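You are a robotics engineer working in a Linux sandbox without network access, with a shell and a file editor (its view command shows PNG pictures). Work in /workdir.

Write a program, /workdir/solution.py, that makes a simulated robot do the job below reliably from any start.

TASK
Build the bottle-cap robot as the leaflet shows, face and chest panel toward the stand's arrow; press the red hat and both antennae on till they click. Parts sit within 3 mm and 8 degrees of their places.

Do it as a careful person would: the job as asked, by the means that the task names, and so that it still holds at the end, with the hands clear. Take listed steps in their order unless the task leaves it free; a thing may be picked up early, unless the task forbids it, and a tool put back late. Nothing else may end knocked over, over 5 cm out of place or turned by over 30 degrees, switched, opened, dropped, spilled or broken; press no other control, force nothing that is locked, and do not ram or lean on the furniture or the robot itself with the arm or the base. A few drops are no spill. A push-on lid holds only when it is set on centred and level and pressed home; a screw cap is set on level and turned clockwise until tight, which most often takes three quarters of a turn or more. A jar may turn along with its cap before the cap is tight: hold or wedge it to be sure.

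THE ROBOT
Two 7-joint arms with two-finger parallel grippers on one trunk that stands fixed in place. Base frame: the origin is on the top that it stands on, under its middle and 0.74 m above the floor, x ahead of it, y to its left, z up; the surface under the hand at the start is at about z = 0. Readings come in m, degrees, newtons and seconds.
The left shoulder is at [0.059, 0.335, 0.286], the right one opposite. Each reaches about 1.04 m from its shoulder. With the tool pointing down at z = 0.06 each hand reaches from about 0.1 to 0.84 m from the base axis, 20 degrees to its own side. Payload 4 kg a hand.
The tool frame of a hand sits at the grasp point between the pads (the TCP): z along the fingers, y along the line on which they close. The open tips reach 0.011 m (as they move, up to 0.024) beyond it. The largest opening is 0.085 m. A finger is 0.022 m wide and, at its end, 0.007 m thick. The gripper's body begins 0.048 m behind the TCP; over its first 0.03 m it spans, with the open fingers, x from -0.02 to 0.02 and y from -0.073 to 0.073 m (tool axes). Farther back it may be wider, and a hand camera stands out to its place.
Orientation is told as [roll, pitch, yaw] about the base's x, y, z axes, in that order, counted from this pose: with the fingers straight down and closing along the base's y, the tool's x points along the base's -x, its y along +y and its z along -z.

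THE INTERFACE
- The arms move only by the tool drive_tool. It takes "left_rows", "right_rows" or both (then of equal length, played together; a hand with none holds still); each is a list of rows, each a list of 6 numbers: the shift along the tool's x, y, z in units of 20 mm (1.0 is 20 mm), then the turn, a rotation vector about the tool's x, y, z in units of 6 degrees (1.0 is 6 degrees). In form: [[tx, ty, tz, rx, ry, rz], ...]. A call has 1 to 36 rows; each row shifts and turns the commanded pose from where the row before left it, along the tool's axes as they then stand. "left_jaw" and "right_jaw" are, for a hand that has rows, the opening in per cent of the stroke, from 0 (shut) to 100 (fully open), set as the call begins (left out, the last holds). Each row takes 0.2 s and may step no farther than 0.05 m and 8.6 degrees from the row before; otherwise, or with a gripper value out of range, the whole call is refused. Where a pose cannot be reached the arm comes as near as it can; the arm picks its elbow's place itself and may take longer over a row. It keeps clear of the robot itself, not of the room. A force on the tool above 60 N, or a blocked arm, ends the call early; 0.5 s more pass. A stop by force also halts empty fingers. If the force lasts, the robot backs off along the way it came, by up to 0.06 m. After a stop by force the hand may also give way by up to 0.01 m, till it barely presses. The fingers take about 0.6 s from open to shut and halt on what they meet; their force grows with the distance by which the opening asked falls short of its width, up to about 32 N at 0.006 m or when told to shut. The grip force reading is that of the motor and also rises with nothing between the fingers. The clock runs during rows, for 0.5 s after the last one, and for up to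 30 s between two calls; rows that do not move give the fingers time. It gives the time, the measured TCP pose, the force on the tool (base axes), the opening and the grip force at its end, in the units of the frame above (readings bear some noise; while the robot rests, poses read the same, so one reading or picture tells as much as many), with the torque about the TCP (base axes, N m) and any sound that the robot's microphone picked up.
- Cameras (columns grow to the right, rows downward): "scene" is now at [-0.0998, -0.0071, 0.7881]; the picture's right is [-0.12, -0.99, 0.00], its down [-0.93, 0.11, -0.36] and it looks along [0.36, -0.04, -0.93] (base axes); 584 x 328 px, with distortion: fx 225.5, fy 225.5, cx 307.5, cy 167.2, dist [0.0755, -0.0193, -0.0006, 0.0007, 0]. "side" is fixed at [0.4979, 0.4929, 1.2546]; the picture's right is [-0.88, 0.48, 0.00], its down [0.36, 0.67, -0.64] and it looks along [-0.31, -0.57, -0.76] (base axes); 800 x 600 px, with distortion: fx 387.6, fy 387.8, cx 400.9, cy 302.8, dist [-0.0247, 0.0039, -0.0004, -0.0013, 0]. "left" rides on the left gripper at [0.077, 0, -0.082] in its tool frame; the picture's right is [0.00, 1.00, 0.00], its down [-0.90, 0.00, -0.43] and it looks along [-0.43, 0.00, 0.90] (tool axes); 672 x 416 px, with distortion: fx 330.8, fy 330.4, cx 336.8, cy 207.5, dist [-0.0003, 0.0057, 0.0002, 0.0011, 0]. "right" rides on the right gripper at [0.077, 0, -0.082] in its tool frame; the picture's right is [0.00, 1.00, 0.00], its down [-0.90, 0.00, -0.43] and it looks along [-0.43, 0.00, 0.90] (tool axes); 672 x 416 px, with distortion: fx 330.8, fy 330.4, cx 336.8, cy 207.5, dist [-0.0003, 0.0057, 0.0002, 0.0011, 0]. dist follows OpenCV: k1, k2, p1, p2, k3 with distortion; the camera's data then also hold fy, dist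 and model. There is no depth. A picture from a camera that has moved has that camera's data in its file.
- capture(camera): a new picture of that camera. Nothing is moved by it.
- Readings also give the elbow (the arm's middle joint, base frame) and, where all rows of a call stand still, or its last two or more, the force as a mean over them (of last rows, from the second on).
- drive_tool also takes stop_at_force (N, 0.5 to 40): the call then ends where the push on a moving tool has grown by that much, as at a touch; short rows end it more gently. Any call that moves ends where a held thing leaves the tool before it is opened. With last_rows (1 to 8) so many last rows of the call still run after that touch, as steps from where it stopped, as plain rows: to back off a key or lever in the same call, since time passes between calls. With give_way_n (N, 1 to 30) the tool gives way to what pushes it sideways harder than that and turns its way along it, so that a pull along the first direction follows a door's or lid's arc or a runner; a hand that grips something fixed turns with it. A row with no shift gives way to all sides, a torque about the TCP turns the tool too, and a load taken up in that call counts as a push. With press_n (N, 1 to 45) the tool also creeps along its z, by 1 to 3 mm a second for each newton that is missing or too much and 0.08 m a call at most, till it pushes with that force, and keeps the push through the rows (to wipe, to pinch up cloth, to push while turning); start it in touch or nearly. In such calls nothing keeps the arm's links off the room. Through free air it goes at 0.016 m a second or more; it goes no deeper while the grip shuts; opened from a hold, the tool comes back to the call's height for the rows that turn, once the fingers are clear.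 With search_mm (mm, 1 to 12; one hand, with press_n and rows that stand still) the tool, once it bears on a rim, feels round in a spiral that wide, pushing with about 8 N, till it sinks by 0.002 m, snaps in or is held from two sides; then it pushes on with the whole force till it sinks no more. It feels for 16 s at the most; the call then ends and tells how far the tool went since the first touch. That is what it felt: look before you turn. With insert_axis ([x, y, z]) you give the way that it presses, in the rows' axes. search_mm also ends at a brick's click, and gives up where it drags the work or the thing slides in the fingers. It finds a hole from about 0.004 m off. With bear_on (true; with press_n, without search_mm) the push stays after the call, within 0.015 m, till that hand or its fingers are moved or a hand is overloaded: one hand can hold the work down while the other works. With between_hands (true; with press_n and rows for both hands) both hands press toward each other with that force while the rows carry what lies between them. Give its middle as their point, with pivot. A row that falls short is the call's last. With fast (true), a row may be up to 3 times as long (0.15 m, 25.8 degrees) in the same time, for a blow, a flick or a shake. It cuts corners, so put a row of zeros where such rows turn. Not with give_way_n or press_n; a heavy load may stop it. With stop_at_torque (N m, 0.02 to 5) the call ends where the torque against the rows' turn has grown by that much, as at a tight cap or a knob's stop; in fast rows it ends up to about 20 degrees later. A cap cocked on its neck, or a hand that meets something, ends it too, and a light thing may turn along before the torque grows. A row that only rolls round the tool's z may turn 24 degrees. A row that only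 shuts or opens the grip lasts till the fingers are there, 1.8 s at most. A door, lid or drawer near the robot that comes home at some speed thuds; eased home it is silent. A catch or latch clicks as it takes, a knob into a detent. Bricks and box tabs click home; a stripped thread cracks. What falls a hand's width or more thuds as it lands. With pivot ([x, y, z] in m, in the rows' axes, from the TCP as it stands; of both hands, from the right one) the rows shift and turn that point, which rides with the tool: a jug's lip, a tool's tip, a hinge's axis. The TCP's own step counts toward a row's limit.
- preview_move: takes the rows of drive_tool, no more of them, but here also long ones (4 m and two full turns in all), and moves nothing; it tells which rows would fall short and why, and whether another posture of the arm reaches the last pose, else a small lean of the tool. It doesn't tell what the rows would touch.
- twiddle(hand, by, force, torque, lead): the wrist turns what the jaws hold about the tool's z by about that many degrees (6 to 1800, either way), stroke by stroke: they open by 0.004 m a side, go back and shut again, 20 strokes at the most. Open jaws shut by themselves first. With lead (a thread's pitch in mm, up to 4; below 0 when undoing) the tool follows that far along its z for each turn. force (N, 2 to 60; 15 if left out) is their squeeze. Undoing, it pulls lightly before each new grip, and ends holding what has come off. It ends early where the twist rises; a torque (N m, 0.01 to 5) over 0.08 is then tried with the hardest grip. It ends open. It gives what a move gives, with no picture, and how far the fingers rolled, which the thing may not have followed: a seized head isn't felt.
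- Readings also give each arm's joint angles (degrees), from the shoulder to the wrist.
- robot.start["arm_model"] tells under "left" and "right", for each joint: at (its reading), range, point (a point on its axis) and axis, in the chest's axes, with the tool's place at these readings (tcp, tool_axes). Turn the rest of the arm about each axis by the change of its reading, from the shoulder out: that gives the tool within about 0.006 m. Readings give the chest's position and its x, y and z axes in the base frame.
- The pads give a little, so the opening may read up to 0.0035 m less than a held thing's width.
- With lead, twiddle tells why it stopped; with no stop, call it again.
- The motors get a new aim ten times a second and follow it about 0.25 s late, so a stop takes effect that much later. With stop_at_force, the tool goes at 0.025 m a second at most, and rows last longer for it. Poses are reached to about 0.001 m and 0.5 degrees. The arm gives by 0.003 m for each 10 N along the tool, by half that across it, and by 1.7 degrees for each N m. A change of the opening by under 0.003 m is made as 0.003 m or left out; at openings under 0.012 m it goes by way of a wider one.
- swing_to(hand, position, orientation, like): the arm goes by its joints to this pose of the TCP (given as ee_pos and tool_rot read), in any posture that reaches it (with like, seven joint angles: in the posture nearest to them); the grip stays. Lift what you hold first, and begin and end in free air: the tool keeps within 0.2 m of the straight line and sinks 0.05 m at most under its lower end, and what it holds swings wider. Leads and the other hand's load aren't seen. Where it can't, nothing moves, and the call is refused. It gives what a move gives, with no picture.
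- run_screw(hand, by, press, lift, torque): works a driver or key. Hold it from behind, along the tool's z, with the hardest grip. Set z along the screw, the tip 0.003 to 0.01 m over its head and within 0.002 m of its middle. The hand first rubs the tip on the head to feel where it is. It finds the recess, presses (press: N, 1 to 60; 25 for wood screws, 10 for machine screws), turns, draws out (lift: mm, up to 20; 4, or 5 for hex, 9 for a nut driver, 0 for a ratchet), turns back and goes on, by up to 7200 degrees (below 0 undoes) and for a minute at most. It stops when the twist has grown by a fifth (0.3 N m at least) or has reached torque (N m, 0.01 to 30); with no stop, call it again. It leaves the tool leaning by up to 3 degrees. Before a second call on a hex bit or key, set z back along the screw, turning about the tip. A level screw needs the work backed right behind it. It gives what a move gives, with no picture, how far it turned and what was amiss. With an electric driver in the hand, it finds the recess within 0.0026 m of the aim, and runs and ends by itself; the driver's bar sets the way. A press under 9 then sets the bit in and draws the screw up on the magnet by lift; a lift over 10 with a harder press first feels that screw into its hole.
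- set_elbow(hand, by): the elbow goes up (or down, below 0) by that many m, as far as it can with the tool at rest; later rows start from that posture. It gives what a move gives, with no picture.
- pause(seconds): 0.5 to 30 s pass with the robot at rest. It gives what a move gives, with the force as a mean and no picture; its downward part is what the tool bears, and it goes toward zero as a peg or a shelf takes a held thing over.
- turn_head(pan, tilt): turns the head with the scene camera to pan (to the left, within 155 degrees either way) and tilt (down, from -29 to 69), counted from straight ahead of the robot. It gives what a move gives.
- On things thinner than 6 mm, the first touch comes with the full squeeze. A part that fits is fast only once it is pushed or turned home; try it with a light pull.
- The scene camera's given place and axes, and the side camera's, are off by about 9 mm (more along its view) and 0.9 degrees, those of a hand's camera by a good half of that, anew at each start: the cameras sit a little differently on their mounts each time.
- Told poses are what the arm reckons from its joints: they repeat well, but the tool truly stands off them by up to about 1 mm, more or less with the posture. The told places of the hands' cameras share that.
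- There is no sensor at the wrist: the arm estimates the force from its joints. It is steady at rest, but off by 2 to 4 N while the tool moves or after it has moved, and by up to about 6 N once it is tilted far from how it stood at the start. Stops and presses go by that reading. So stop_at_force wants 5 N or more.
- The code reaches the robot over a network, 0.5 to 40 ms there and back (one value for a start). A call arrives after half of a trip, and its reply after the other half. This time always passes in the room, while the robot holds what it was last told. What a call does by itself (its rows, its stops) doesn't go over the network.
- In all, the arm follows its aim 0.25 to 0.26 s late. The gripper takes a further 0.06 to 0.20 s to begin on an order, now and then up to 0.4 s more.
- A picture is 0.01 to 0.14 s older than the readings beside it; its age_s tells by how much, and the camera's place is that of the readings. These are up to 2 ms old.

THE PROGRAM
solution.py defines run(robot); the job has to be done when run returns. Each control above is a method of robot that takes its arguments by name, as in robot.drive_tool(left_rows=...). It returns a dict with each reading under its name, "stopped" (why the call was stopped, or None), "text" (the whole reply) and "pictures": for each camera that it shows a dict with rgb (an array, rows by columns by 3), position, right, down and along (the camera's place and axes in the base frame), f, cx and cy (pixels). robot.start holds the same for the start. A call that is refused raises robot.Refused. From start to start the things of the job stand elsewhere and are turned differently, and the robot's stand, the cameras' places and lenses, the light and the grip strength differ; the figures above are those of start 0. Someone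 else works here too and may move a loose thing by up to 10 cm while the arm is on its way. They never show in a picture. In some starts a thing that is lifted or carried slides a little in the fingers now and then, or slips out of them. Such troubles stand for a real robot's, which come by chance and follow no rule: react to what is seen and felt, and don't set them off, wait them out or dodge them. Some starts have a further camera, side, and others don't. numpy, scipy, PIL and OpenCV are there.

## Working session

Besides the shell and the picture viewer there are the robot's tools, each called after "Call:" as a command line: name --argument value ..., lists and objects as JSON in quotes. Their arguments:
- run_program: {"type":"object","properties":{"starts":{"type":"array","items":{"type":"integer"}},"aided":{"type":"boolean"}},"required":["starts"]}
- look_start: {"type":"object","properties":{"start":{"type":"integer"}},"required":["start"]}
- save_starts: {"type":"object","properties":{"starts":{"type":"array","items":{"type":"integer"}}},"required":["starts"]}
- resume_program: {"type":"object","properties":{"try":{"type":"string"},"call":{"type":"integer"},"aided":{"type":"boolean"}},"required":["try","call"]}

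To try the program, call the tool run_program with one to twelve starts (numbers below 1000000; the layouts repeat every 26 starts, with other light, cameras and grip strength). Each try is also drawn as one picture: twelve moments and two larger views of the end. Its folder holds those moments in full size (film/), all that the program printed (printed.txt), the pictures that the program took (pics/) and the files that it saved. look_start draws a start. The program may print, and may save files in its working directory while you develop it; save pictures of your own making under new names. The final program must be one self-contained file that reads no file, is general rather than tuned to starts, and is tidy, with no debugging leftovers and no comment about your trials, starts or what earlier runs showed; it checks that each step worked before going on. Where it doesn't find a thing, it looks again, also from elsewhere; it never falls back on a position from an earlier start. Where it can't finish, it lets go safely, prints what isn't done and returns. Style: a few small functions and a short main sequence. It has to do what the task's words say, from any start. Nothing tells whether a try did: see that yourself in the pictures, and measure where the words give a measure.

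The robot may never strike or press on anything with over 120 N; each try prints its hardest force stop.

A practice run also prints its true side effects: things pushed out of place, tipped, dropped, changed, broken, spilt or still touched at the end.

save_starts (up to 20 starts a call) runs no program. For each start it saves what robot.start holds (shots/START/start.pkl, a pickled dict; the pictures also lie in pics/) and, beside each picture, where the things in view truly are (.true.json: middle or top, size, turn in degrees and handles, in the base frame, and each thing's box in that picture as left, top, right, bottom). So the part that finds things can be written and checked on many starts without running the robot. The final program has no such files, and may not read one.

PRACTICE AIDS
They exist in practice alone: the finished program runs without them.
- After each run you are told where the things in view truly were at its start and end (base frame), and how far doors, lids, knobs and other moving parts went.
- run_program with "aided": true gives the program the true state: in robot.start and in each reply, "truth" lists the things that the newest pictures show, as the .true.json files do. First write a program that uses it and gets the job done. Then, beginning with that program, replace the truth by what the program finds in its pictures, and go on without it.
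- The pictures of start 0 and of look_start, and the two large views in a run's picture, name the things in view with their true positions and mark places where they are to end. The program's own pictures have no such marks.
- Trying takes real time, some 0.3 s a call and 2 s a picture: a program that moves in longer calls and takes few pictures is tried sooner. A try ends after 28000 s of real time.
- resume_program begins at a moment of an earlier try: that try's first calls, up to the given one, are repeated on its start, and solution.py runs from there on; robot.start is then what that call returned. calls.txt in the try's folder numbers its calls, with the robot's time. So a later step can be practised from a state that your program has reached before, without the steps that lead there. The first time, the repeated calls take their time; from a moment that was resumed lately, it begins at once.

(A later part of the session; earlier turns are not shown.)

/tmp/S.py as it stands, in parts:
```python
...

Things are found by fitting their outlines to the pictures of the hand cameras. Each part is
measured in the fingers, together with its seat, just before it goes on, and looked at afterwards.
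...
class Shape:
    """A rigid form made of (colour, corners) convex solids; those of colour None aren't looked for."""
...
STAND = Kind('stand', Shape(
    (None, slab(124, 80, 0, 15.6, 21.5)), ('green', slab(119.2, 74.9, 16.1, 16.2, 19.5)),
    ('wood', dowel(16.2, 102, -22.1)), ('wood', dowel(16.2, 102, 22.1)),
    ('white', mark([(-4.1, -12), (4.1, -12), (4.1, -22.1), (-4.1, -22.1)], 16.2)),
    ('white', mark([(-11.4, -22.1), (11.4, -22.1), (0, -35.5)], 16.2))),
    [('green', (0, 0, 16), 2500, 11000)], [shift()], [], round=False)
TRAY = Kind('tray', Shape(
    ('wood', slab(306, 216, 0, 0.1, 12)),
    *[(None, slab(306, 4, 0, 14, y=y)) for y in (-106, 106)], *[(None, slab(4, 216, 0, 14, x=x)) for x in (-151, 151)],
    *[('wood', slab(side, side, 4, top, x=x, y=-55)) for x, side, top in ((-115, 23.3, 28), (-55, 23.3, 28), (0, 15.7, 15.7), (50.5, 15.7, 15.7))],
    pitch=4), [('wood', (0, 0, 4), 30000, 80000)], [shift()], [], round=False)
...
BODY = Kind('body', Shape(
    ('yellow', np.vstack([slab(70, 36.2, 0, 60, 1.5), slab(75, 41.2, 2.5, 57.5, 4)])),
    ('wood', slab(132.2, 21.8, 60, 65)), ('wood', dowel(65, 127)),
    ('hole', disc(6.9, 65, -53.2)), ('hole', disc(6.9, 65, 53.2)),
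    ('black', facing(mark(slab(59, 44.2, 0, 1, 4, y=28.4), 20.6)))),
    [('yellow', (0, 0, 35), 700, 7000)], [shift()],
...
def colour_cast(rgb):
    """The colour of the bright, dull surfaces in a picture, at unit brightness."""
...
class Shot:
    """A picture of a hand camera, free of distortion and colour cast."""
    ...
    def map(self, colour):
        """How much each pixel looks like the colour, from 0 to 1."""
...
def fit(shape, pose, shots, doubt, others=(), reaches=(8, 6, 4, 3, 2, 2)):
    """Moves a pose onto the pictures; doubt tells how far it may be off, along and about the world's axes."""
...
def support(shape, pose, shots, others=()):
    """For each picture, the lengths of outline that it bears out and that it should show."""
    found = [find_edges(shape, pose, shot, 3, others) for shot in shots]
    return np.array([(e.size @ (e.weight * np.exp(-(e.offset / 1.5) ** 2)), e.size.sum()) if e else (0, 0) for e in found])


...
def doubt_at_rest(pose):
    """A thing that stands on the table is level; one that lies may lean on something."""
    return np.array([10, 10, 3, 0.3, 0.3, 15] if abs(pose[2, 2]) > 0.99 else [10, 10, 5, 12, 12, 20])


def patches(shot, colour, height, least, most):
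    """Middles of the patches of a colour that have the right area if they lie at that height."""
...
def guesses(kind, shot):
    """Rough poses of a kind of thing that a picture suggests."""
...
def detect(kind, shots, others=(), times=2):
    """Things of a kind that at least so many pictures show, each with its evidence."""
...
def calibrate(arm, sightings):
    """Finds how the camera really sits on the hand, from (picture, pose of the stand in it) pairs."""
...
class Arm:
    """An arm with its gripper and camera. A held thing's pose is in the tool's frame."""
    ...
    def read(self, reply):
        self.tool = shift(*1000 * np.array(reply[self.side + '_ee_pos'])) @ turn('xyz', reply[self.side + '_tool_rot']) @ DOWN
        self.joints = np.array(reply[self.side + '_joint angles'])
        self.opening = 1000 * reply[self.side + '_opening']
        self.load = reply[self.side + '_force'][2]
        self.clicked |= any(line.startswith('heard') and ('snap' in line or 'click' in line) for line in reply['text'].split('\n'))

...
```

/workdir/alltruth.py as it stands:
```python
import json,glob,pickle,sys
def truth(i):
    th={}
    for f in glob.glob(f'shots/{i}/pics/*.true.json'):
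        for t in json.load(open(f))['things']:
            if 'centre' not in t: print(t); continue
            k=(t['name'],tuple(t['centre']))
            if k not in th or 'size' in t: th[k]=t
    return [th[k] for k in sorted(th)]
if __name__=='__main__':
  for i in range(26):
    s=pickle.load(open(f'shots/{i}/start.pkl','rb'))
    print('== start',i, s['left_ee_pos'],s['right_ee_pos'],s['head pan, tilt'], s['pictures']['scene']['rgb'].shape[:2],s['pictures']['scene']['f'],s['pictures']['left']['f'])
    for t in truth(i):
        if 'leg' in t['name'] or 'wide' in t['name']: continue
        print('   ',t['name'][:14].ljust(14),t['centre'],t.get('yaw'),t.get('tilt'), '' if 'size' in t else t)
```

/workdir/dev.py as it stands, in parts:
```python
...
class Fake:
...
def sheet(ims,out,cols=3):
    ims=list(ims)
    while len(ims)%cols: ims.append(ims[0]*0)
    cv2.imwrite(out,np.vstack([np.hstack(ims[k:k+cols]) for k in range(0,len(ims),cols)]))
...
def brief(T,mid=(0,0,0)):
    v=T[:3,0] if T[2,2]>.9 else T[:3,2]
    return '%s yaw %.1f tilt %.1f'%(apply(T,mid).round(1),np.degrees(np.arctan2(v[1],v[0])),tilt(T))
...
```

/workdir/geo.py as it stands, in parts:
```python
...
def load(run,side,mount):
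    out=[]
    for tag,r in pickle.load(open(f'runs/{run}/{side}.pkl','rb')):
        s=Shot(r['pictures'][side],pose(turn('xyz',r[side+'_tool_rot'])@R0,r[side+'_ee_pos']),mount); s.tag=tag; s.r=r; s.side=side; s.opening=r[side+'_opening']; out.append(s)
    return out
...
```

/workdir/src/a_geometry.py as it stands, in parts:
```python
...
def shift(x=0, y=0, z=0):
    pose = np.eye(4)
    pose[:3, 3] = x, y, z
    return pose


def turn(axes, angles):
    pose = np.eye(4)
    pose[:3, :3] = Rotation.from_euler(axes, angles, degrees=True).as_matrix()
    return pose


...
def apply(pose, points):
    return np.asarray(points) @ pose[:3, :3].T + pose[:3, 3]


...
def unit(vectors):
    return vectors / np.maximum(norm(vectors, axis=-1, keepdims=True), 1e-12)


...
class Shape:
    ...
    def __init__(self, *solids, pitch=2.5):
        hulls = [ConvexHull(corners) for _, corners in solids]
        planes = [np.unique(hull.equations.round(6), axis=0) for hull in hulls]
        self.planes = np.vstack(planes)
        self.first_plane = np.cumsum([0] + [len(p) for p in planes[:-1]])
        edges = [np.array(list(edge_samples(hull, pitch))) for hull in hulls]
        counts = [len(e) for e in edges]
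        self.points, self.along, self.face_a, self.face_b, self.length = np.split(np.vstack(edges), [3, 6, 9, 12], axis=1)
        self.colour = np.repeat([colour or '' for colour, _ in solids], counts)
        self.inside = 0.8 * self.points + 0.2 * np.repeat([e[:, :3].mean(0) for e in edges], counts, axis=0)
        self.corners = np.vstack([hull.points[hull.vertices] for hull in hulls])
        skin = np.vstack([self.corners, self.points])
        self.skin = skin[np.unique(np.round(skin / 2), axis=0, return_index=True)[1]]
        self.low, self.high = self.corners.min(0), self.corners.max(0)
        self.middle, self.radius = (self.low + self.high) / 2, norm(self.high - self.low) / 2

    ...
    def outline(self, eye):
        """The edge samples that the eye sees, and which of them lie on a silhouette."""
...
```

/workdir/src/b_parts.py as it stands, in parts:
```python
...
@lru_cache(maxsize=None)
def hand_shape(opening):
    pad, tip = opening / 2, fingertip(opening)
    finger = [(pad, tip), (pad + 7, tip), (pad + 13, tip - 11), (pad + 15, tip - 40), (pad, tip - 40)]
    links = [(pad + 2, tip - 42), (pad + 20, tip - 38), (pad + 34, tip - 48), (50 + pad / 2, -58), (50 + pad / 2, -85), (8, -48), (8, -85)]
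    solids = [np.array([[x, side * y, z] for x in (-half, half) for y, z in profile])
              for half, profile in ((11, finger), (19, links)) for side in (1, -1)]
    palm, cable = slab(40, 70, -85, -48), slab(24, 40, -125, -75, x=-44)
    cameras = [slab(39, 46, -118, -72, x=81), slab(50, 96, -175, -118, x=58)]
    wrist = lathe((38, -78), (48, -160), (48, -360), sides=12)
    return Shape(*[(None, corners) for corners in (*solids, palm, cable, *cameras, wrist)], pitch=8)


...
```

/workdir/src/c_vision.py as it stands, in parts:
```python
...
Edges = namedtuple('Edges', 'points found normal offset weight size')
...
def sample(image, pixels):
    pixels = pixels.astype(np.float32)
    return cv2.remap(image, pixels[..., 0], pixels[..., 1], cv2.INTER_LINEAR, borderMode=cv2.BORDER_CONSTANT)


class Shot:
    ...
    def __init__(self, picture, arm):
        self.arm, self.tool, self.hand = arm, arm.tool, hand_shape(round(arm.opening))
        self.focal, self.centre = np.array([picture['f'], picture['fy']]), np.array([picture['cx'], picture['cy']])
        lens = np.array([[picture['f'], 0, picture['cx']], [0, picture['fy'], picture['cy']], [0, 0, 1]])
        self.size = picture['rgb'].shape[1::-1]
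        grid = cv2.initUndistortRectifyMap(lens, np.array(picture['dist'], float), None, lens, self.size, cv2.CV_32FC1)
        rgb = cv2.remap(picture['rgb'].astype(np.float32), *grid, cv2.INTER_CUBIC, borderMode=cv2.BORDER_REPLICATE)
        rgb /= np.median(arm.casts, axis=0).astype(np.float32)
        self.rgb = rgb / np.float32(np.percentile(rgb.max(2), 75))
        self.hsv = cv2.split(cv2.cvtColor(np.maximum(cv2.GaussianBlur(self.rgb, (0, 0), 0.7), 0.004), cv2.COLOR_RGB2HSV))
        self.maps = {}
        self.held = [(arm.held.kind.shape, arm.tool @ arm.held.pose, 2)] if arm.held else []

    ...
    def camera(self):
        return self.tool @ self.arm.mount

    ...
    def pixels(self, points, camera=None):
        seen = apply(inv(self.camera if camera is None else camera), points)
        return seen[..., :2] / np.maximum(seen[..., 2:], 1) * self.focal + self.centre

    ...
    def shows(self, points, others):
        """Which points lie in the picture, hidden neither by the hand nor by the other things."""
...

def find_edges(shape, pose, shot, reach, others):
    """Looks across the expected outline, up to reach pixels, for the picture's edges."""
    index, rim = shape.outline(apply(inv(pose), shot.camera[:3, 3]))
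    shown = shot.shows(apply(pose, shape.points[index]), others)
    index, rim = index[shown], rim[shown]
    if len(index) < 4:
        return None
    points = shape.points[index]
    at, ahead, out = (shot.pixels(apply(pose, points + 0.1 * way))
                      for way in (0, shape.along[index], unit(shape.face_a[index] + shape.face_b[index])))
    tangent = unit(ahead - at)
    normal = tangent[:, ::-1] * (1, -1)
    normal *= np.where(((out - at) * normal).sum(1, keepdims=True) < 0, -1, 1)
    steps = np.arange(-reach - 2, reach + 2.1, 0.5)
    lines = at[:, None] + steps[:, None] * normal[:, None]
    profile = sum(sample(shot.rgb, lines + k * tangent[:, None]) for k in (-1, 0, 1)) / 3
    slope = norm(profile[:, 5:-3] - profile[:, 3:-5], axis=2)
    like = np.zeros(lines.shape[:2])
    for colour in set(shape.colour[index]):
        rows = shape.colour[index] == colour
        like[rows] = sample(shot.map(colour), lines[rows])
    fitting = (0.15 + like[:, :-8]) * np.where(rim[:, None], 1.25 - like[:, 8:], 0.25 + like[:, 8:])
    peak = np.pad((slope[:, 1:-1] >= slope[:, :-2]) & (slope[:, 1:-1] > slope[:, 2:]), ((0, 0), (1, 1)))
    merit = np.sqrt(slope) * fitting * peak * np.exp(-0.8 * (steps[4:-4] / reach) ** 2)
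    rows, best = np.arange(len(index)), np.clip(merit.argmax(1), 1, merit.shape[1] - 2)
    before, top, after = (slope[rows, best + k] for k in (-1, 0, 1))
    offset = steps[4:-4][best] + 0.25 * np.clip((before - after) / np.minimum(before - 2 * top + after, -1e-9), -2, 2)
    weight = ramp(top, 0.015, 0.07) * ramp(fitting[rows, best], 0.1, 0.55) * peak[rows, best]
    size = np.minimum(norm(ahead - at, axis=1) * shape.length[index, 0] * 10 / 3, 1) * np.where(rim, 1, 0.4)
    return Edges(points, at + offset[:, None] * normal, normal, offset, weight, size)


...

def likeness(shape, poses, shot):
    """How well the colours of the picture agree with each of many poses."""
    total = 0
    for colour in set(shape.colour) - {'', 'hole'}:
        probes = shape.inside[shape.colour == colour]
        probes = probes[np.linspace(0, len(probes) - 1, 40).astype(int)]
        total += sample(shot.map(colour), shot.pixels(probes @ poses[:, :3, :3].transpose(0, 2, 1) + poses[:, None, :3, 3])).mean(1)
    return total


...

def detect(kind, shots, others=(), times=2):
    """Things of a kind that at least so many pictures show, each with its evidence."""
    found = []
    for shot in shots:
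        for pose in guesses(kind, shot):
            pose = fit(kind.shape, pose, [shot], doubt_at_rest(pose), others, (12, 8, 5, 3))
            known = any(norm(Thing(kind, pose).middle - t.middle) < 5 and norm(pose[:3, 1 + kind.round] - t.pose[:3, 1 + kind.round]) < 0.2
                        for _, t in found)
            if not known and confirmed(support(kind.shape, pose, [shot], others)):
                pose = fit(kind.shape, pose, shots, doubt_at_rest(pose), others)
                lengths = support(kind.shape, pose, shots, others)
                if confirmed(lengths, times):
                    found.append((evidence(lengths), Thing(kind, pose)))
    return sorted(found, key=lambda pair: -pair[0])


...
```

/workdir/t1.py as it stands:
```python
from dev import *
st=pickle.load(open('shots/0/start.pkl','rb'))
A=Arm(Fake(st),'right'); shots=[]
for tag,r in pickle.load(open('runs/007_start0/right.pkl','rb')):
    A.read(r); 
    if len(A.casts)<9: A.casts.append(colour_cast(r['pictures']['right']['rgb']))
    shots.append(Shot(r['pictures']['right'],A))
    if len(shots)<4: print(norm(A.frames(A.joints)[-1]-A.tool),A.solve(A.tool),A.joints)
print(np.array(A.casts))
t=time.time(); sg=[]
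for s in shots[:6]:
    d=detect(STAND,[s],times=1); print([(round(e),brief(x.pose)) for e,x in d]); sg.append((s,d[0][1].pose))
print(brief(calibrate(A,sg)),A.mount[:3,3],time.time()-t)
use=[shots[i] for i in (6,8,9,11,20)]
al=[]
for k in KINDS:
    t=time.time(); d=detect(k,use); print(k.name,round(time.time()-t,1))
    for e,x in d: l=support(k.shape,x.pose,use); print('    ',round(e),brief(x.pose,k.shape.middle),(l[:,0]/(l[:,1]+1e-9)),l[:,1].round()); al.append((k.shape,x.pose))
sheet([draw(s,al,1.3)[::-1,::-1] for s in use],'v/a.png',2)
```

```bash
cd /workdir && python3 - <<'EOF'
import re
p='src/b_parts.py'; s=open(p).read()
s=s.replace("def hand_shape(opening):\n","def hand_shape(opening, fingers_only=False):\n")
s=s.replace("""    return Shape(*[(None, corners) for corners in (*solids, palm, cable, *cameras, wrist)], pitch=8)""",
"""    return Shape(*[(None, corners) for corners in solids + ([] if fingers_only else [palm, cable, *cameras, wrist])], pitch=8)""")
open(p,'w').write(s)
p='src/c_vision.py'; s=open(p).read()
s=s.replace("hand_shape(round(arm.opening))","hand_shape(round(arm.opening), True)")
open(p,'w').write(s)
EOF
python3 t1.py
```

```text
1.1365933070454062 [  61.55   35.91   -0.     82.88    7.41   74.89 -154.26] [  61.4   35.9    0.    82.9    7.4   74.9 -154.1]
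1.0056550732191636 [  39.91   18.43   -0.    124.08  -32.41   28.63 -102.54] [  39.5   18.4   -0.2  124.1  -32.5   28.7 -102.2]
1.2731645060355568 [ 53.58  27.6   -0.    96.08   0.46  56.16 -53.93] [ 53.2  27.6  -0.3  96.1   0.6  56.1 -53.9]
[[1.   0.97 0.91]
 [1.   0.97 0.92]
 [1.   0.98 0.92]
 [1.   0.97 0.91]
 [1.   0.97 0.91]
 [1.   0.97 0.92]
 [1.   0.97 0.91]
 [1.   0.97 0.91]
 [1.   0.96 0.91]]
[(149, '[304.7  30.3   5. ] yaw 0.1 tilt 0.8'), (118, '[304.7  30.3   5. ] yaw -179.9 tilt 0.8')]
[(185, '[305.2  29.8   1.4] yaw 0.6 tilt 1.2'), (156, '[305.2  29.7   1.4] yaw -179.5 tilt 1.2')]
[(171, '[315.2  34.8   3. ] yaw 0.1 tilt 0.7'), (140, '[315.2  34.8   3. ] yaw -179.9 tilt 0.7')]
[(179, '[314.9  41.2   0.8] yaw 0.2 tilt 0.6'), (154, '[314.9  41.2   0.7] yaw -179.8 tilt 0.6')]
[(173, '[310.1  45.7   2.9] yaw 0.2 tilt 0.7'), (144, '[310.1  45.7   2.8] yaw -179.8 tilt 0.7')]
[(168, '[301.9  44.3   3.3] yaw 0.4 tilt 0.9'), (144, '[301.9  44.3   3.2] yaw -179.6 tilt 0.9')]
[307.4  37.6   0. ] yaw 0.1 tilt 0.2 [ 69.71   0.62 -78.76] 0.7109172344207764
stand 0.2
     201 [308.2  39.   51.3] yaw 0.1 tilt 0.6 [0.   0.74 0.72 0.69 0.  ] [  0. 186. 183. 108.   0.]
     154 [308.2  39.1  51. ] yaw -179.8 tilt 0.4 [0.   0.66 0.61 0.71 0.  ] [  0. 173. 172.  92.   0.]
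tray 0.1
wide cap 0.3
     11 [ 314.4 -235.2   22.5] yaw 0.8 tilt 72.8 [0.77 0.1  0.11 0.56 0.  ] [42. 51. 55. 43.  0.]
blue leg piece 0.0
orange leg piece 0.1
neck cap 0.0
body 0.2
head 0.2
     192 [ 333.9 -383.5   22.9] yaw -89.3 tilt 0.1 [0.42 0.78 0.86 0.93 0.  ] [124. 141. 146.  42.   0.]
     185 [ 334.  -383.5   22.9] yaw 90.7 tilt 0.1 [0.48 0.69 0.73 0.94 0.  ] [101. 166. 174.  42.   0.]
hat 0.4
     43 [ 205.1 -383.7   14.2] yaw -6.6 tilt 0.0 [0.97 0.   0.   0.   0.95] [29.  0.  0.  0. 36.]
     43 [ 205.1 -383.8   14.2] yaw 9.6 tilt 0.0 [0.97 0.   0.   0.   0.95] [29.  0.  0.  0. 36.]
     20 [ 205.3 -380.4   12.7] yaw 94.9 tilt 87.7 [0.66 0.   0.   0.   0.62] [29.  0.  0.  0. 30.]
     16 [ 205.3 -381.3   11.7] yaw 88.4 tilt 77.0 [0.62 0.   0.   0.   0.56] [28.  0.  0.  0. 29.]
     14 [ 275.4 -342.7   11.8] yaw -14.9 tilt 89.8 [0.31 0.67 0.52 0.   0.  ] [31. 21. 27.  0.  0.]
arm 0.6
     110 [ 251.2 -337.    11.5] yaw -18.1 tilt 80.0 [0.84 0.88 0.84 0.   0.2 ] [81. 59. 62.  0. 11.]
     106 [ 251.1 -336.7   12. ] yaw -18.9 tilt 81.0 [0.8  0.84 0.85 0.   0.18] [82. 58. 63.  0. 10.]
     66 [ 227.2 -183.    33.2] yaw -0.7 tilt 0.3 [0.71 0.57 0.63 0.59 0.  ] [29. 53. 59. 68.  0.]
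     45 [ 221.4 -168.7   38.1] yaw -68.2 tilt 38.8 [0.56 0.61 0.51 0.73 0.  ] [29. 50. 54. 26.  0.]
     39 [ 252.7 -336.8   13.5] yaw -32.9 tilt 107.2 [0.4  0.59 0.47 0.   0.  ] [82. 66. 69.  0.  0.]
antenna 0.4
     53 [  66.3 -211.6    5. ] yaw 91.0 tilt 89.4 [0.   0.   0.87 0.   0.96] [ 0.  0. 31.  0. 53.]
     53 [  66.3 -211.6    5. ] yaw 91.0 tilt 89.3 [0.   0.   0.87 0.   0.95] [ 0.  0. 31.  0. 53.]
     52 [ 270.6 -397.3    7.2] yaw -109.4 tilt 89.9 [0.77 0.78 0.73 0.   0.  ] [39. 33. 43.  0.  0.]
```

View /workdir/v/a.png

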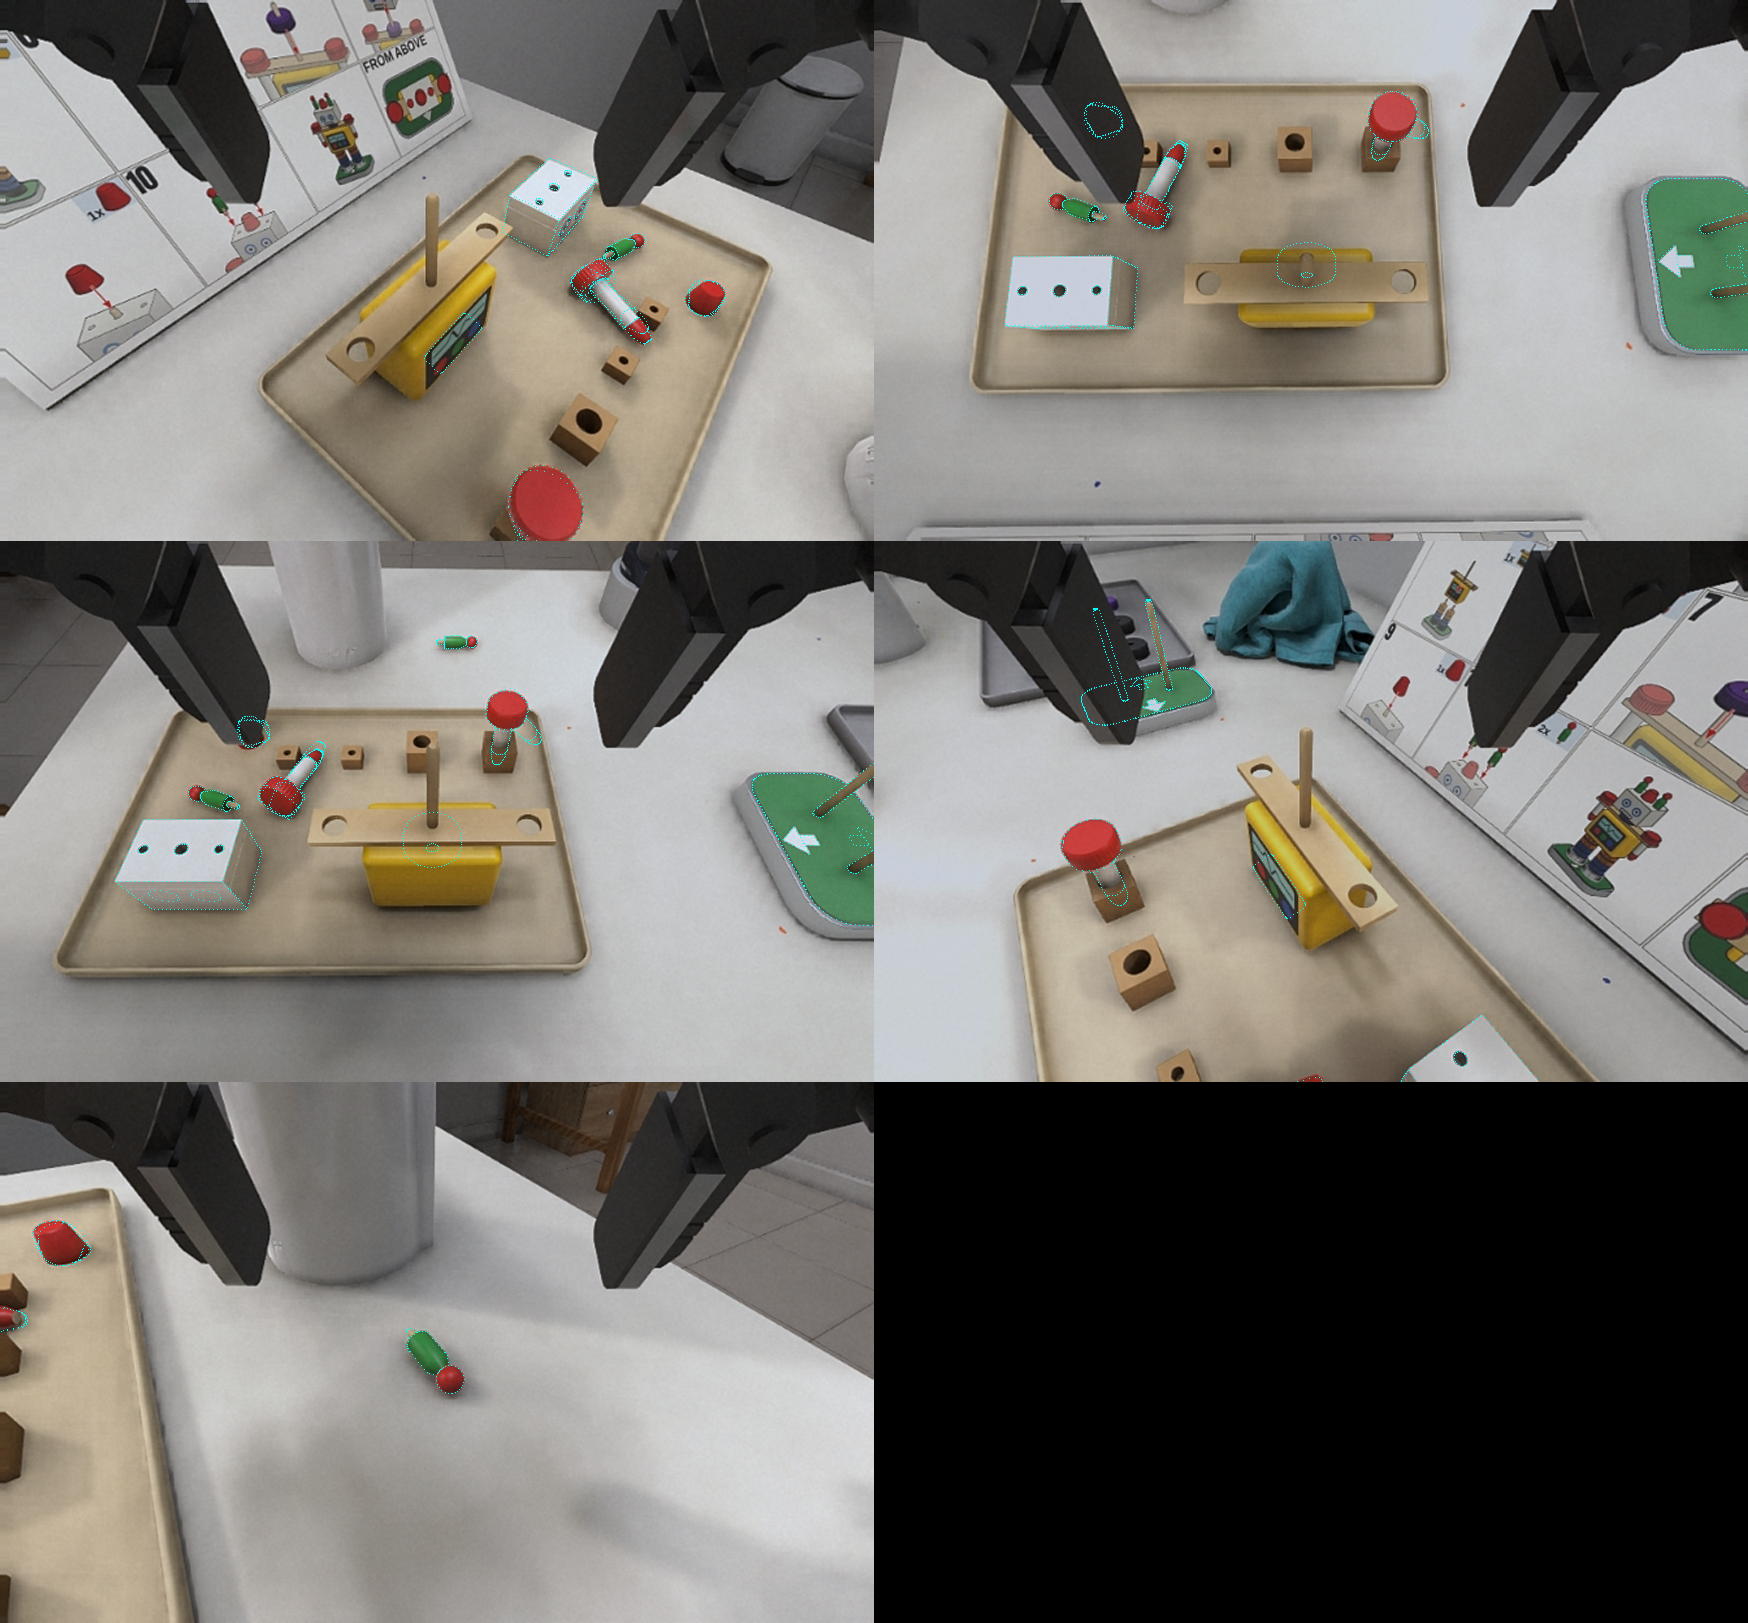

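```bash
cd /workdir && python3 -c "
from alltruth import truth
for t in truth(0): print(t)
"
```

```text
{'name': 'antenna', 'centre': [0.066, -0.212, 0.006], 'size': [0.012, 0.012, 0.041], 'yaw': -179.0, 'tilt': 90, 'foot_top_z': [-0.001, 0.013]}
{'name': 'antenna', 'centre': [0.271, -0.396, 0.01], 'size': [0.012, 0.012, 0.041], 'yaw': -20.0, 'tilt': 90, 'foot_top_z': [0.003, 0.017]}
{'name': 'blue leg piece', 'centre': [0.224, 0.162, 0.016], 'size': [0.03, 0.03, 0.024], 'yaw': -92.0, 'tilt': 0, 'foot_top_z': [0.004, 0.028]}
{'name': 'blue leg piece', 'centre': [0.229, 0.302, 0.016], 'size': [0.03, 0.03, 0.024], 'yaw': -92.0, 'tilt': 0, 'foot_top_z': [0.004, 0.028]}
{'name': 'bottle cap', 'centre': [0.328, 0.334, 0.01], 'size': [0.03, 0.03, 0.012], 'yaw': -92.0, 'tilt': 0, 'foot_top_z': [0.004, 0.016], 'box': [477, 15, 513, 50]}
{'name': 'orange leg piece', 'centre': [0.226, 0.232, 0.016], 'size': [0.03, 0.03, 0.024], 'yaw': -92.0, 'tilt': 0, 'foot_top_z': [0.004, 0.028]}
{'name': 'orange leg piece', 'centre': [0.231, 0.372, 0.016], 'size': [0.03, 0.03, 0.024], 'yaw': -92.0, 'tilt': 0, 'foot_top_z': [0.004, 0.028]}
{'name': 'robot arm', 'centre': [0.228, -0.184, 0.035], 'size': [0.028, 0.028, 0.062], 'yaw': -89.0, 'tilt': 0, 'foot_top_z': [0.004, 0.066]}
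{'name': 'robot arm', 'centre': [0.252, -0.336, 0.014], 'size': [0.028, 0.028, 0.062], 'yaw': 70.0, 'tilt': 80, 'foot_top_z': [-0.008, 0.036]}
{'name': 'robot body', 'centre': [0.332, -0.235, 0.067], 'size': [0.132, 0.042, 0.126], 'yaw': -89.0, 'tilt': 0, 'foot_top_z': [0.004, 0.13]}
{'name': 'robot head', 'centre': [0.334, -0.382, 0.024], 'size': [0.06, 0.042, 0.04], 'yaw': -89.0, 'tilt': 0, 'foot_top_z': [0.004, 0.044]}
{'name': 'robot leaflet', 'centre': [0.571, -0.265, 0.133], 'size': [0.42, 0.193, 0.265], 'yaw': -89.0, 'tilt': 0, 'foot_top_z': [0.0, 0.265], 'box': [-5, 167, 177, 396]}
{'name': 'robot stand', 'centre': [0.308, 0.037, 0.051], 'size': [0.124, 0.08, 0.102], 'yaw': 0.0, 'tilt': 0, 'foot_top_z': [0.0, 0.102], 'box': [147, -3, 241, 77]}
{'name': 'toothpaste cap', 'centre': [0.206, -0.387, 0.013], 'size': [0.022, 0.021, 0.018], 'yaw': 78.0, 'tilt': 0, 'foot_top_z': [0.004, 0.022]}
{'name': 'wide bottle cap', 'centre': [0.322, 0.164, 0.011], 'size': [0.038, 0.038, 0.014], 'yaw': -92.0, 'tilt': 0, 'foot_top_z': [0.004, 0.018], 'box': [304, 2, 343, 47]}
{'name': 'wide bottle cap', 'centre': [0.325, 0.244, 0.011], 'size': [0.038, 0.038, 0.014], 'yaw': -92.0, 'tilt': 0, 'foot_top_z': [0.004, 0.018], 'box': [385, 6, 425, 51]}
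```

```bash
cd /workdir && cat > t2.py <<'EOF'
from dev import *
st=pickle.load(open('shots/0/start.pkl','rb'))
A=Arm(Fake(st),'right'); shots=[]
for tag,r in pickle.load(open('runs/007_start0/right.pkl','rb')):
    A.read(r); 
    if len(A.casts)<9: A.casts.append(colour_cast(r['pictures']['right']['rgb']))
    shots.append(Shot(r['pictures']['right'],A))
calibrate(A,[(s,detect(STAND,[s],times=1)[0][1].pose) for s in shots[:6]])
ims=[]
for i in (6,8,9):
  s=shots[i]
  for K,c,h in ((BODY,'yellow',37),(TRAY,'wood',6)):
    print(i,K.name,[p.round() for p in patches(s,c,h,300,1e9)])
    for g in guesses(K,s):
        p=fit(K.shape,g,[s],doubt_at_rest(g),(),(12,8,5,3)); print('  ',brief(g),'->',brief(p),support(K.shape,p,[s]))
  ims+=[np.dstack([s.map(c)*255]*3).astype(np.uint8)[::-1,::-1] for c in ('yellow','wood')]
s=shots[9]; im=np.dstack(s.hsv)[::-1,::-1]
for u,v in ((430,340),(430,310),(300,350),(350,215)): print(im[int(v/1.3),int(u/1.3)])
sheet(ims,'v/a.png',2)
EOF
python3 t2.py
```

```text
6 body [array([ 322., -226.,   37.])]
   [ 331.6 -235.2    2. ] yaw -100.0 tilt 0.0 -> [ 332.  -233.9    3.5] yaw -94.9 tilt 0.3 [[137.41 378.33]]
   [ 331.6 -235.2    2. ] yaw 80.0 tilt 0.0 -> [ 332.9 -234.5    3.2] yaw 83.1 tilt 0.5 [[101.11 316.41]]
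6 tray [array([ 274., -257.,    6.]), array([ 553., -355.,    6.])]
   [ 293.1 -275.9    2. ] yaw 100.0 tilt 0.0 -> [ 292.4 -278.3    0.4] yaw 102.4 tilt 0.0 [[ 24.27 151.67]]
   [ 293.1 -275.9    2. ] yaw -80.0 tilt 0.0 -> [ 292.2 -274.5    4.1] yaw -80.9 tilt 0.1 [[ 15.21 123.86]]
8 body [array([ 348., -240.,   37.]), array([ 310., -238.,   37.])]
   [ 338.4 -239.8    2. ] yaw 100.0 tilt 0.0 -> [ 336.1 -237.4    9.3] yaw 96.6 tilt 0.7 [[ 76.55 327.5 ]]
   [ 338.4 -239.8    2. ] yaw -80.0 tilt 0.0 -> [ 336.  -237.4    8.6] yaw -82.2 tilt 1.1 [[ 53.94 276.47]]
8 tray [array([ 301., -298.,    6.]), array([204., -99.,   6.])]
   [ 300.9 -335.8    2. ] yaw 90.0 tilt 0.0 -> [ 294.2 -338.1   -1.8] yaw 89.9 tilt 0.1 [[ 24.35 128.31]]
   [ 300.9 -335.8    2. ] yaw -90.0 tilt 0.0 -> [ 300.1 -335.5    2.4] yaw -90.3 tilt 0.0 [[11.02 99.73]]
9 body [array([ 347., -236.,   37.])]
   [ 346.7 -235.7    2. ] yaw 70.0 tilt 0.0 -> [ 343.3 -235.6   -3. ] yaw 70.7 tilt 0.2 [[ 61.22 372.65]]
   [ 346.7 -235.7    2. ] yaw -110.0 tilt 0.0 -> [ 341.7 -235.    -5.6] yaw -109.6 tilt 0.2 [[ 53.47 310.92]]
9 tray [array([ 315., -293.,    6.])]
   [ 296.4 -330.7    2. ] yaw 90.0 tilt 0.0 -> [ 285.3 -338.1   -8.1] yaw 90.9 tilt 0.2 [[ 68.05 235.62]]
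   [ 296.4 -330.7    2. ] yaw -90.0 tilt 0.0 -> [ 285.  -331.8   -8.9] yaw -89.5 tilt 0.1 [[ 82.3  223.46]]
[42.5   0.83  0.69]
[43.29  0.65  0.9 ]
[35.54  0.22  0.86]
[31.38  0.39  0.81]
```

View /workdir/v/a.png

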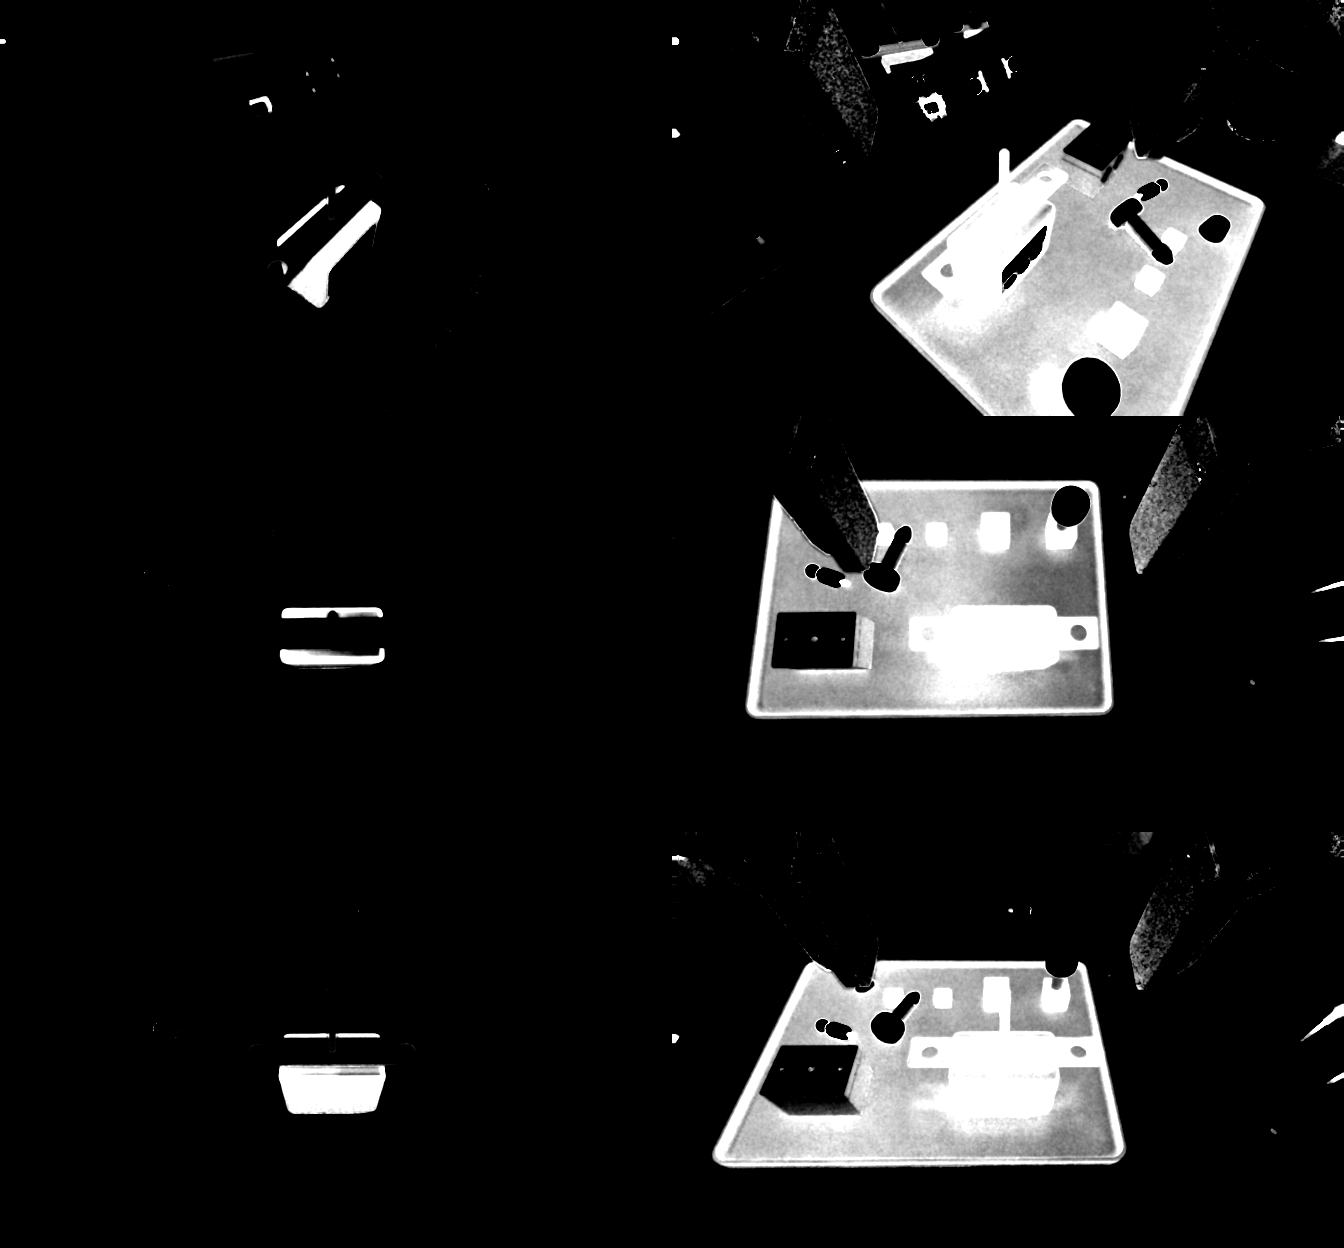

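```bash
cd /workdir && python3 - <<'EOF'
p='src/c_vision.py'; s=open(p).read()
a=s.index('def find_edges'); b=s.index("    steps = np.arange(-reach - 2")
s=s[:a]+'''def expect(shape, pose, shot, others):
    """The outline that a picture should show: its samples, their pixels, outward normals and lengths."""
    index, rim = shape.outline(apply(inv(pose), shot.camera[:3, 3]))
    shown = shot.shows(apply(pose, shape.points[index]), others)
    index, rim = index[shown], rim[shown]
    at, ahead, out = (shot.pixels(apply(pose, shape.points[index] + 0.1 * way))
                      for way in (0, shape.along[index], unit(shape.face_a[index] + shape.face_b[index])))
    normal = unit(ahead - at)[:, ::-1] * (1, -1)
    normal *= np.where(((out - at) * normal).sum(1, keepdims=True) < 0, -1, 1)
    size = np.minimum(norm(ahead - at, axis=1) * shape.length[index, 0] * 10 / 3, 1) * np.where(rim, 1, 0.4)
    return index, rim, at, normal, size


def colour_match(colours, shot, pixels):
    """How much each row of pixels looks like that row's colour."""
    like = np.zeros(pixels.shape[:2])
    for colour in set(colours):
        like[colours == colour] = sample(shot.map(colour), pixels[colours == colour])
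    return like


def find_edges(shape, pose, shot, reach, others):
    """Looks across the expected outline, up to reach pixels, for the picture's edges."""
    index, rim, at, normal, size = expect(shape, pose, shot, others)
    if len(index) < 4:
        return None
'''+s[b:]
s=s.replace("lines + k * tangent[:, None])","lines + k * normal[:, None, ::-1] * (1, -1))")
a=s.index("    like = np.zeros(lines.shape[:2])"); b=s.index("    fitting = (0.15")
s=s[:a]+"    like = colour_match(shape.colour[index], shot, lines)\n"+s[b:]
s=s.replace("""    size = np.minimum(norm(ahead - at, axis=1) * shape.length[index, 0] * 10 / 3, 1) * np.where(rim, 1, 0.4)
    return Edges(points, at""","    return Edges(shape.points[index], at")
a=s.index('def likeness'); b=s.index('def detect')
s=s[:a]+'''def likeness(shape, pose, shot, slips):
    """How sharply the colours end at the outline, with the pose shifted by each of the slips."""
    index, rim, at, normal, size = expect(shape, pose, shot, ())
    middle = apply(pose, shape.middle)
    at = at[:, None] + shot.pixels(middle + slips) - shot.pixels(middle)
    across = normal[:, None] * shot.focal[0] * shape.radius / norm(middle - shot.camera[:3, 3])
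    contrast = sum(colour_match(shape.colour[index], shot, at - depth * across) - colour_match(shape.colour[index], shot, at + depth * across)
                   for depth in (0.04, 0.1))
    return (size * rim) @ contrast


def guesses(kind, shot):
    """Rough poses of a kind of thing that a picture suggests."""
    steps = np.linspace(-1, 1, 3 if kind.round else 9) * (0.08 if kind.round else 0.25) * kind.shape.radius
    slips = np.array(list(product(steps, steps, [0])))
    for (colour, seed, least, most), rest in product(kind.seeds, kind.rests):
        seed = apply(rest, seed)
        yaws = [0] if kind.round and abs(rest[2, 2]) > 0.99 else range(0, 360, 15 if kind.round else 8)
        for x, y, _ in patches(shot, colour, seed[2] + 2, least, most):
            poses = [shift(x, y) @ turn('z', yaw) @ shift(-seed[0], -seed[1], 2) @ rest for yaw in yaws]
            scores = np.array([likeness(kind.shape, pose, shot, slips) for pose in poses])
            which, slip = np.unravel_index(scores.argmax(), scores.shape)
            best = shift(*slips[slip]) @ poses[which]
            yield best
            if not kind.round:
                yield best @ turn('z', 180)


'''+s[b:]
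open(p,'w').write(s)
p='src/a_geometry.py'; s=open(p).read()
a=s.index("        self.inside ="); b=s.index("        self.corners = np.vstack")
s=s[:a]+s[b:]
open(p,'w').write(s)
EOF
python3 t2.py; python3 t1.py | tail -42
```

```text
6 body [array([ 322., -226.,   37.])]
   [ 333.9 -237.6    2. ] yaw -96.0 tilt 0.0 -> [ 331.5 -234.2    3.4] yaw -89.7 tilt 0.2 [[257.31 374.4 ]]
   [ 333.9 -237.6    2. ] yaw 84.0 tilt 0.0 -> [ 332.8 -234.2    3.2] yaw 88.7 tilt 0.5 [[140.22 313.45]]
6 tray [array([ 274., -257.,    6.]), array([ 553., -355.,    6.])]
   [ 250.8 -245.4    2. ] yaw -176.0 tilt 0.0 -> [ 252.7 -246.8    7.3] yaw -176.2 tilt 0.1 [[ 15.29 147.63]]
   [ 250.8 -245.4    2. ] yaw 4.0 tilt 0.0 -> [ 249.6 -251.2   -0.1] yaw 5.1 tilt 0.0 [[  5.86 172.71]]
8 body [array([ 348., -240.,   37.]), array([ 310., -238.,   37.])]
   [ 330.2 -234.     2. ] yaw -88.0 tilt 0.0 -> [ 331.1 -235.5    3.3] yaw -89.3 tilt 1.0 [[165.71 276.33]]
   [ 330.2 -234.     2. ] yaw 92.0 tilt 0.0 -> [ 332.5 -235.5    4. ] yaw 90.8 tilt 0.2 [[187.89 328.06]]
8 tray [array([ 301., -298.,    6.]), array([204., -99.,   6.])]
   [ 300.9 -298.2    2. ] yaw -88.0 tilt 0.0 -> [ 295.7 -298.5    1.6] yaw -89.5 tilt 0.1 [[ 35.53 106.64]]
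   [ 300.9 -298.2    2. ] yaw 92.0 tilt 0.0 -> [ 297.9 -306.1    1.2] yaw 97.1 tilt 0.0 [[ 19.07 122.54]]
9 body [array([ 347., -236.,   37.])]
   [ 329.1 -235.7    2. ] yaw -88.0 tilt 0.0 -> [ 332.4 -235.4    3.8] yaw -89.0 tilt 0.2 [[231.98 314.71]]
   [ 329.1 -235.7    2. ] yaw 92.0 tilt 0.0 -> [ 332.4 -235.4    3.8] yaw 91.0 tilt 0.2 [[231.92 376.89]]
9 tray [array([ 315., -293.,    6.])]
   [ 279.9 -304.9    2. ] yaw -88.0 tilt 0.0 -> [ 284.4 -297.7   -0.6] yaw -89.1 tilt 0.3 [[131.87 228.64]]
   [ 279.9 -304.9    2. ] yaw 92.0 tilt 0.0 -> [ 287.9 -298.    14.2] yaw 90.7 tilt 0.4 [[ 58.51 235.99]]
[42.5   0.83  0.69]
[43.29  0.65  0.9 ]
[35.54  0.22  0.86]
[31.38  0.39  0.81]
 [1.   0.97 0.91]
 [1.   0.97 0.91]
 [1.   0.96 0.91]]
[(149, '[304.7  30.3   5. ] yaw 0.1 tilt 0.8'), (118, '[304.7  30.3   5. ] yaw -179.9 tilt 0.8')]
[(185, '[305.2  29.8   1.4] yaw 0.6 tilt 1.2'), (156, '[305.2  29.7   1.4] yaw -179.5 tilt 1.2')]
[(171, '[315.2  34.8   3. ] yaw 0.1 tilt 0.7'), (141, '[315.2  34.8   3. ] yaw -179.9 tilt 0.7')]
[(179, '[314.9  41.2   0.8] yaw 0.2 tilt 0.6'), (154, '[314.9  41.2   0.7] yaw -179.8 tilt 0.6')]
[(173, '[310.1  45.7   2.9] yaw 0.2 tilt 0.7'), (144, '[310.1  45.7   2.8] yaw -179.8 tilt 0.7')]
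[(168, '[301.9  44.3   3.3] yaw 0.4 tilt 0.9'), (144, '[301.9  44.3   3.2] yaw -179.6 tilt 0.9')]
[307.4  37.6   0. ] yaw 0.1 tilt 0.2 [ 69.71   0.62 -78.76] 1.6674339771270752
stand 0.4
     200 [308.2  39.   51.2] yaw 0.1 tilt 0.6 [0.   0.74 0.72 0.69 0.  ] [  0. 186. 183. 108.   0.]
     152 [308.2  39.1  51. ] yaw -179.8 tilt 0.4 [0.   0.65 0.61 0.71 0.  ] [  0. 173. 172.  92.   0.]
tray 0.5
     205 [ 284.4 -298.    13.6] yaw -89.3 tilt 0.5 [0.55 0.68 0.6  0.69 0.44] [156. 109. 229.  98. 134.]
wide cap 0.5
     17 [ 314.8 -235.1   20.2] yaw -179.2 tilt 106.3 [0.77 0.1  0.04 0.59 0.  ] [50. 43. 47. 42.  0.]
     15 [ 502.8 -314.7   21.3] yaw 120.8 tilt 92.1 [0.44 0.   0.   0.48 0.  ] [42.  0.  0. 49.  0.]
blue leg piece 0.0
orange leg piece 0.1
     13 [ 228.8 -183.2   14.7] yaw 89.9 tilt 87.8 [0.06 0.58 0.59 0.25 0.52] [28. 36. 34. 42. 10.]
neck cap 0.0
body 1.2
     502 [ 331.8 -235.1   66.2] yaw -89.3 tilt 0.1 [0.67 0.6  0.7  0.72 0.  ] [374. 278. 314. 371.   0.]
     409 [ 332.  -235.1   66.2] yaw 90.8 tilt 0.2 [0.61 0.54 0.59 0.71 0.  ] [312. 328. 376. 308.   0.]
head 0.7
     193 [ 334.  -383.5   23. ] yaw -89.3 tilt 0.2 [0.42 0.79 0.86 0.95 0.  ] [124. 141. 146.  42.   0.]
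     185 [ 334.1 -383.4   23. ] yaw 90.7 tilt 0.2 [0.48 0.69 0.73 0.95 0.  ] [101. 166. 174.  42.   0.]
hat 0.5
     43 [ 205.1 -383.8   14.2] yaw -6.5 tilt 0.0 [0.97 0.   0.   0.   0.95] [29.  0.  0.  0. 36.]
     43 [ 205.1 -383.8   14.2] yaw 9.7 tilt 0.0 [0.97 0.   0.   0.   0.95] [29.  0.  0.  0. 36.]
     23 [ 205.  -384.    14.1] yaw -86.5 tilt 87.1 [0.72 0.   0.   0.   0.56] [33.  0.  0.  0. 35.]
     15 [ 206.1 -382.1   11.8] yaw 29.9 tilt 96.4 [0.46 0.   0.   0.   0.6 ] [30.  0.  0.  0. 34.]
     13 [ 274.2 -342.2   17.3] yaw 174.0 tilt 102.5 [0.29 0.49 0.53 0.69 0.  ] [27. 24. 31.  3.  0.]
arm 1.1
     110 [ 251.2 -337.    11.6] yaw -18.1 tilt 80.0 [0.84 0.88 0.84 0.   0.19] [81. 59. 62.  0. 11.]
     67 [ 227.2 -182.9   33.2] yaw -6.8 tilt 0.3 [0.7  0.59 0.64 0.6  0.  ] [29. 52. 59. 68.  0.]
     38 [ 252.8 -336.8   13.6] yaw -32.9 tilt 107.5 [0.39 0.59 0.47 0.   0.  ] [82. 66. 69.  0.  0.]
antenna 0.9
     53 [  66.3 -211.6    5. ] yaw 91.1 tilt 89.4 [0.   0.   0.87 0.   0.96] [ 0.  0. 31.  0. 53.]
     53 [  66.3 -211.6    5. ] yaw 91.0 tilt 89.4 [0.   0.   0.87 0.   0.96] [ 0.  0. 31.  0. 53.]
     53 [ 270.6 -397.3    7.2] yaw -109.4 tilt 89.9 [0.77 0.78 0.73 0.   0.  ] [39. 33. 43.  0.  0.]
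```

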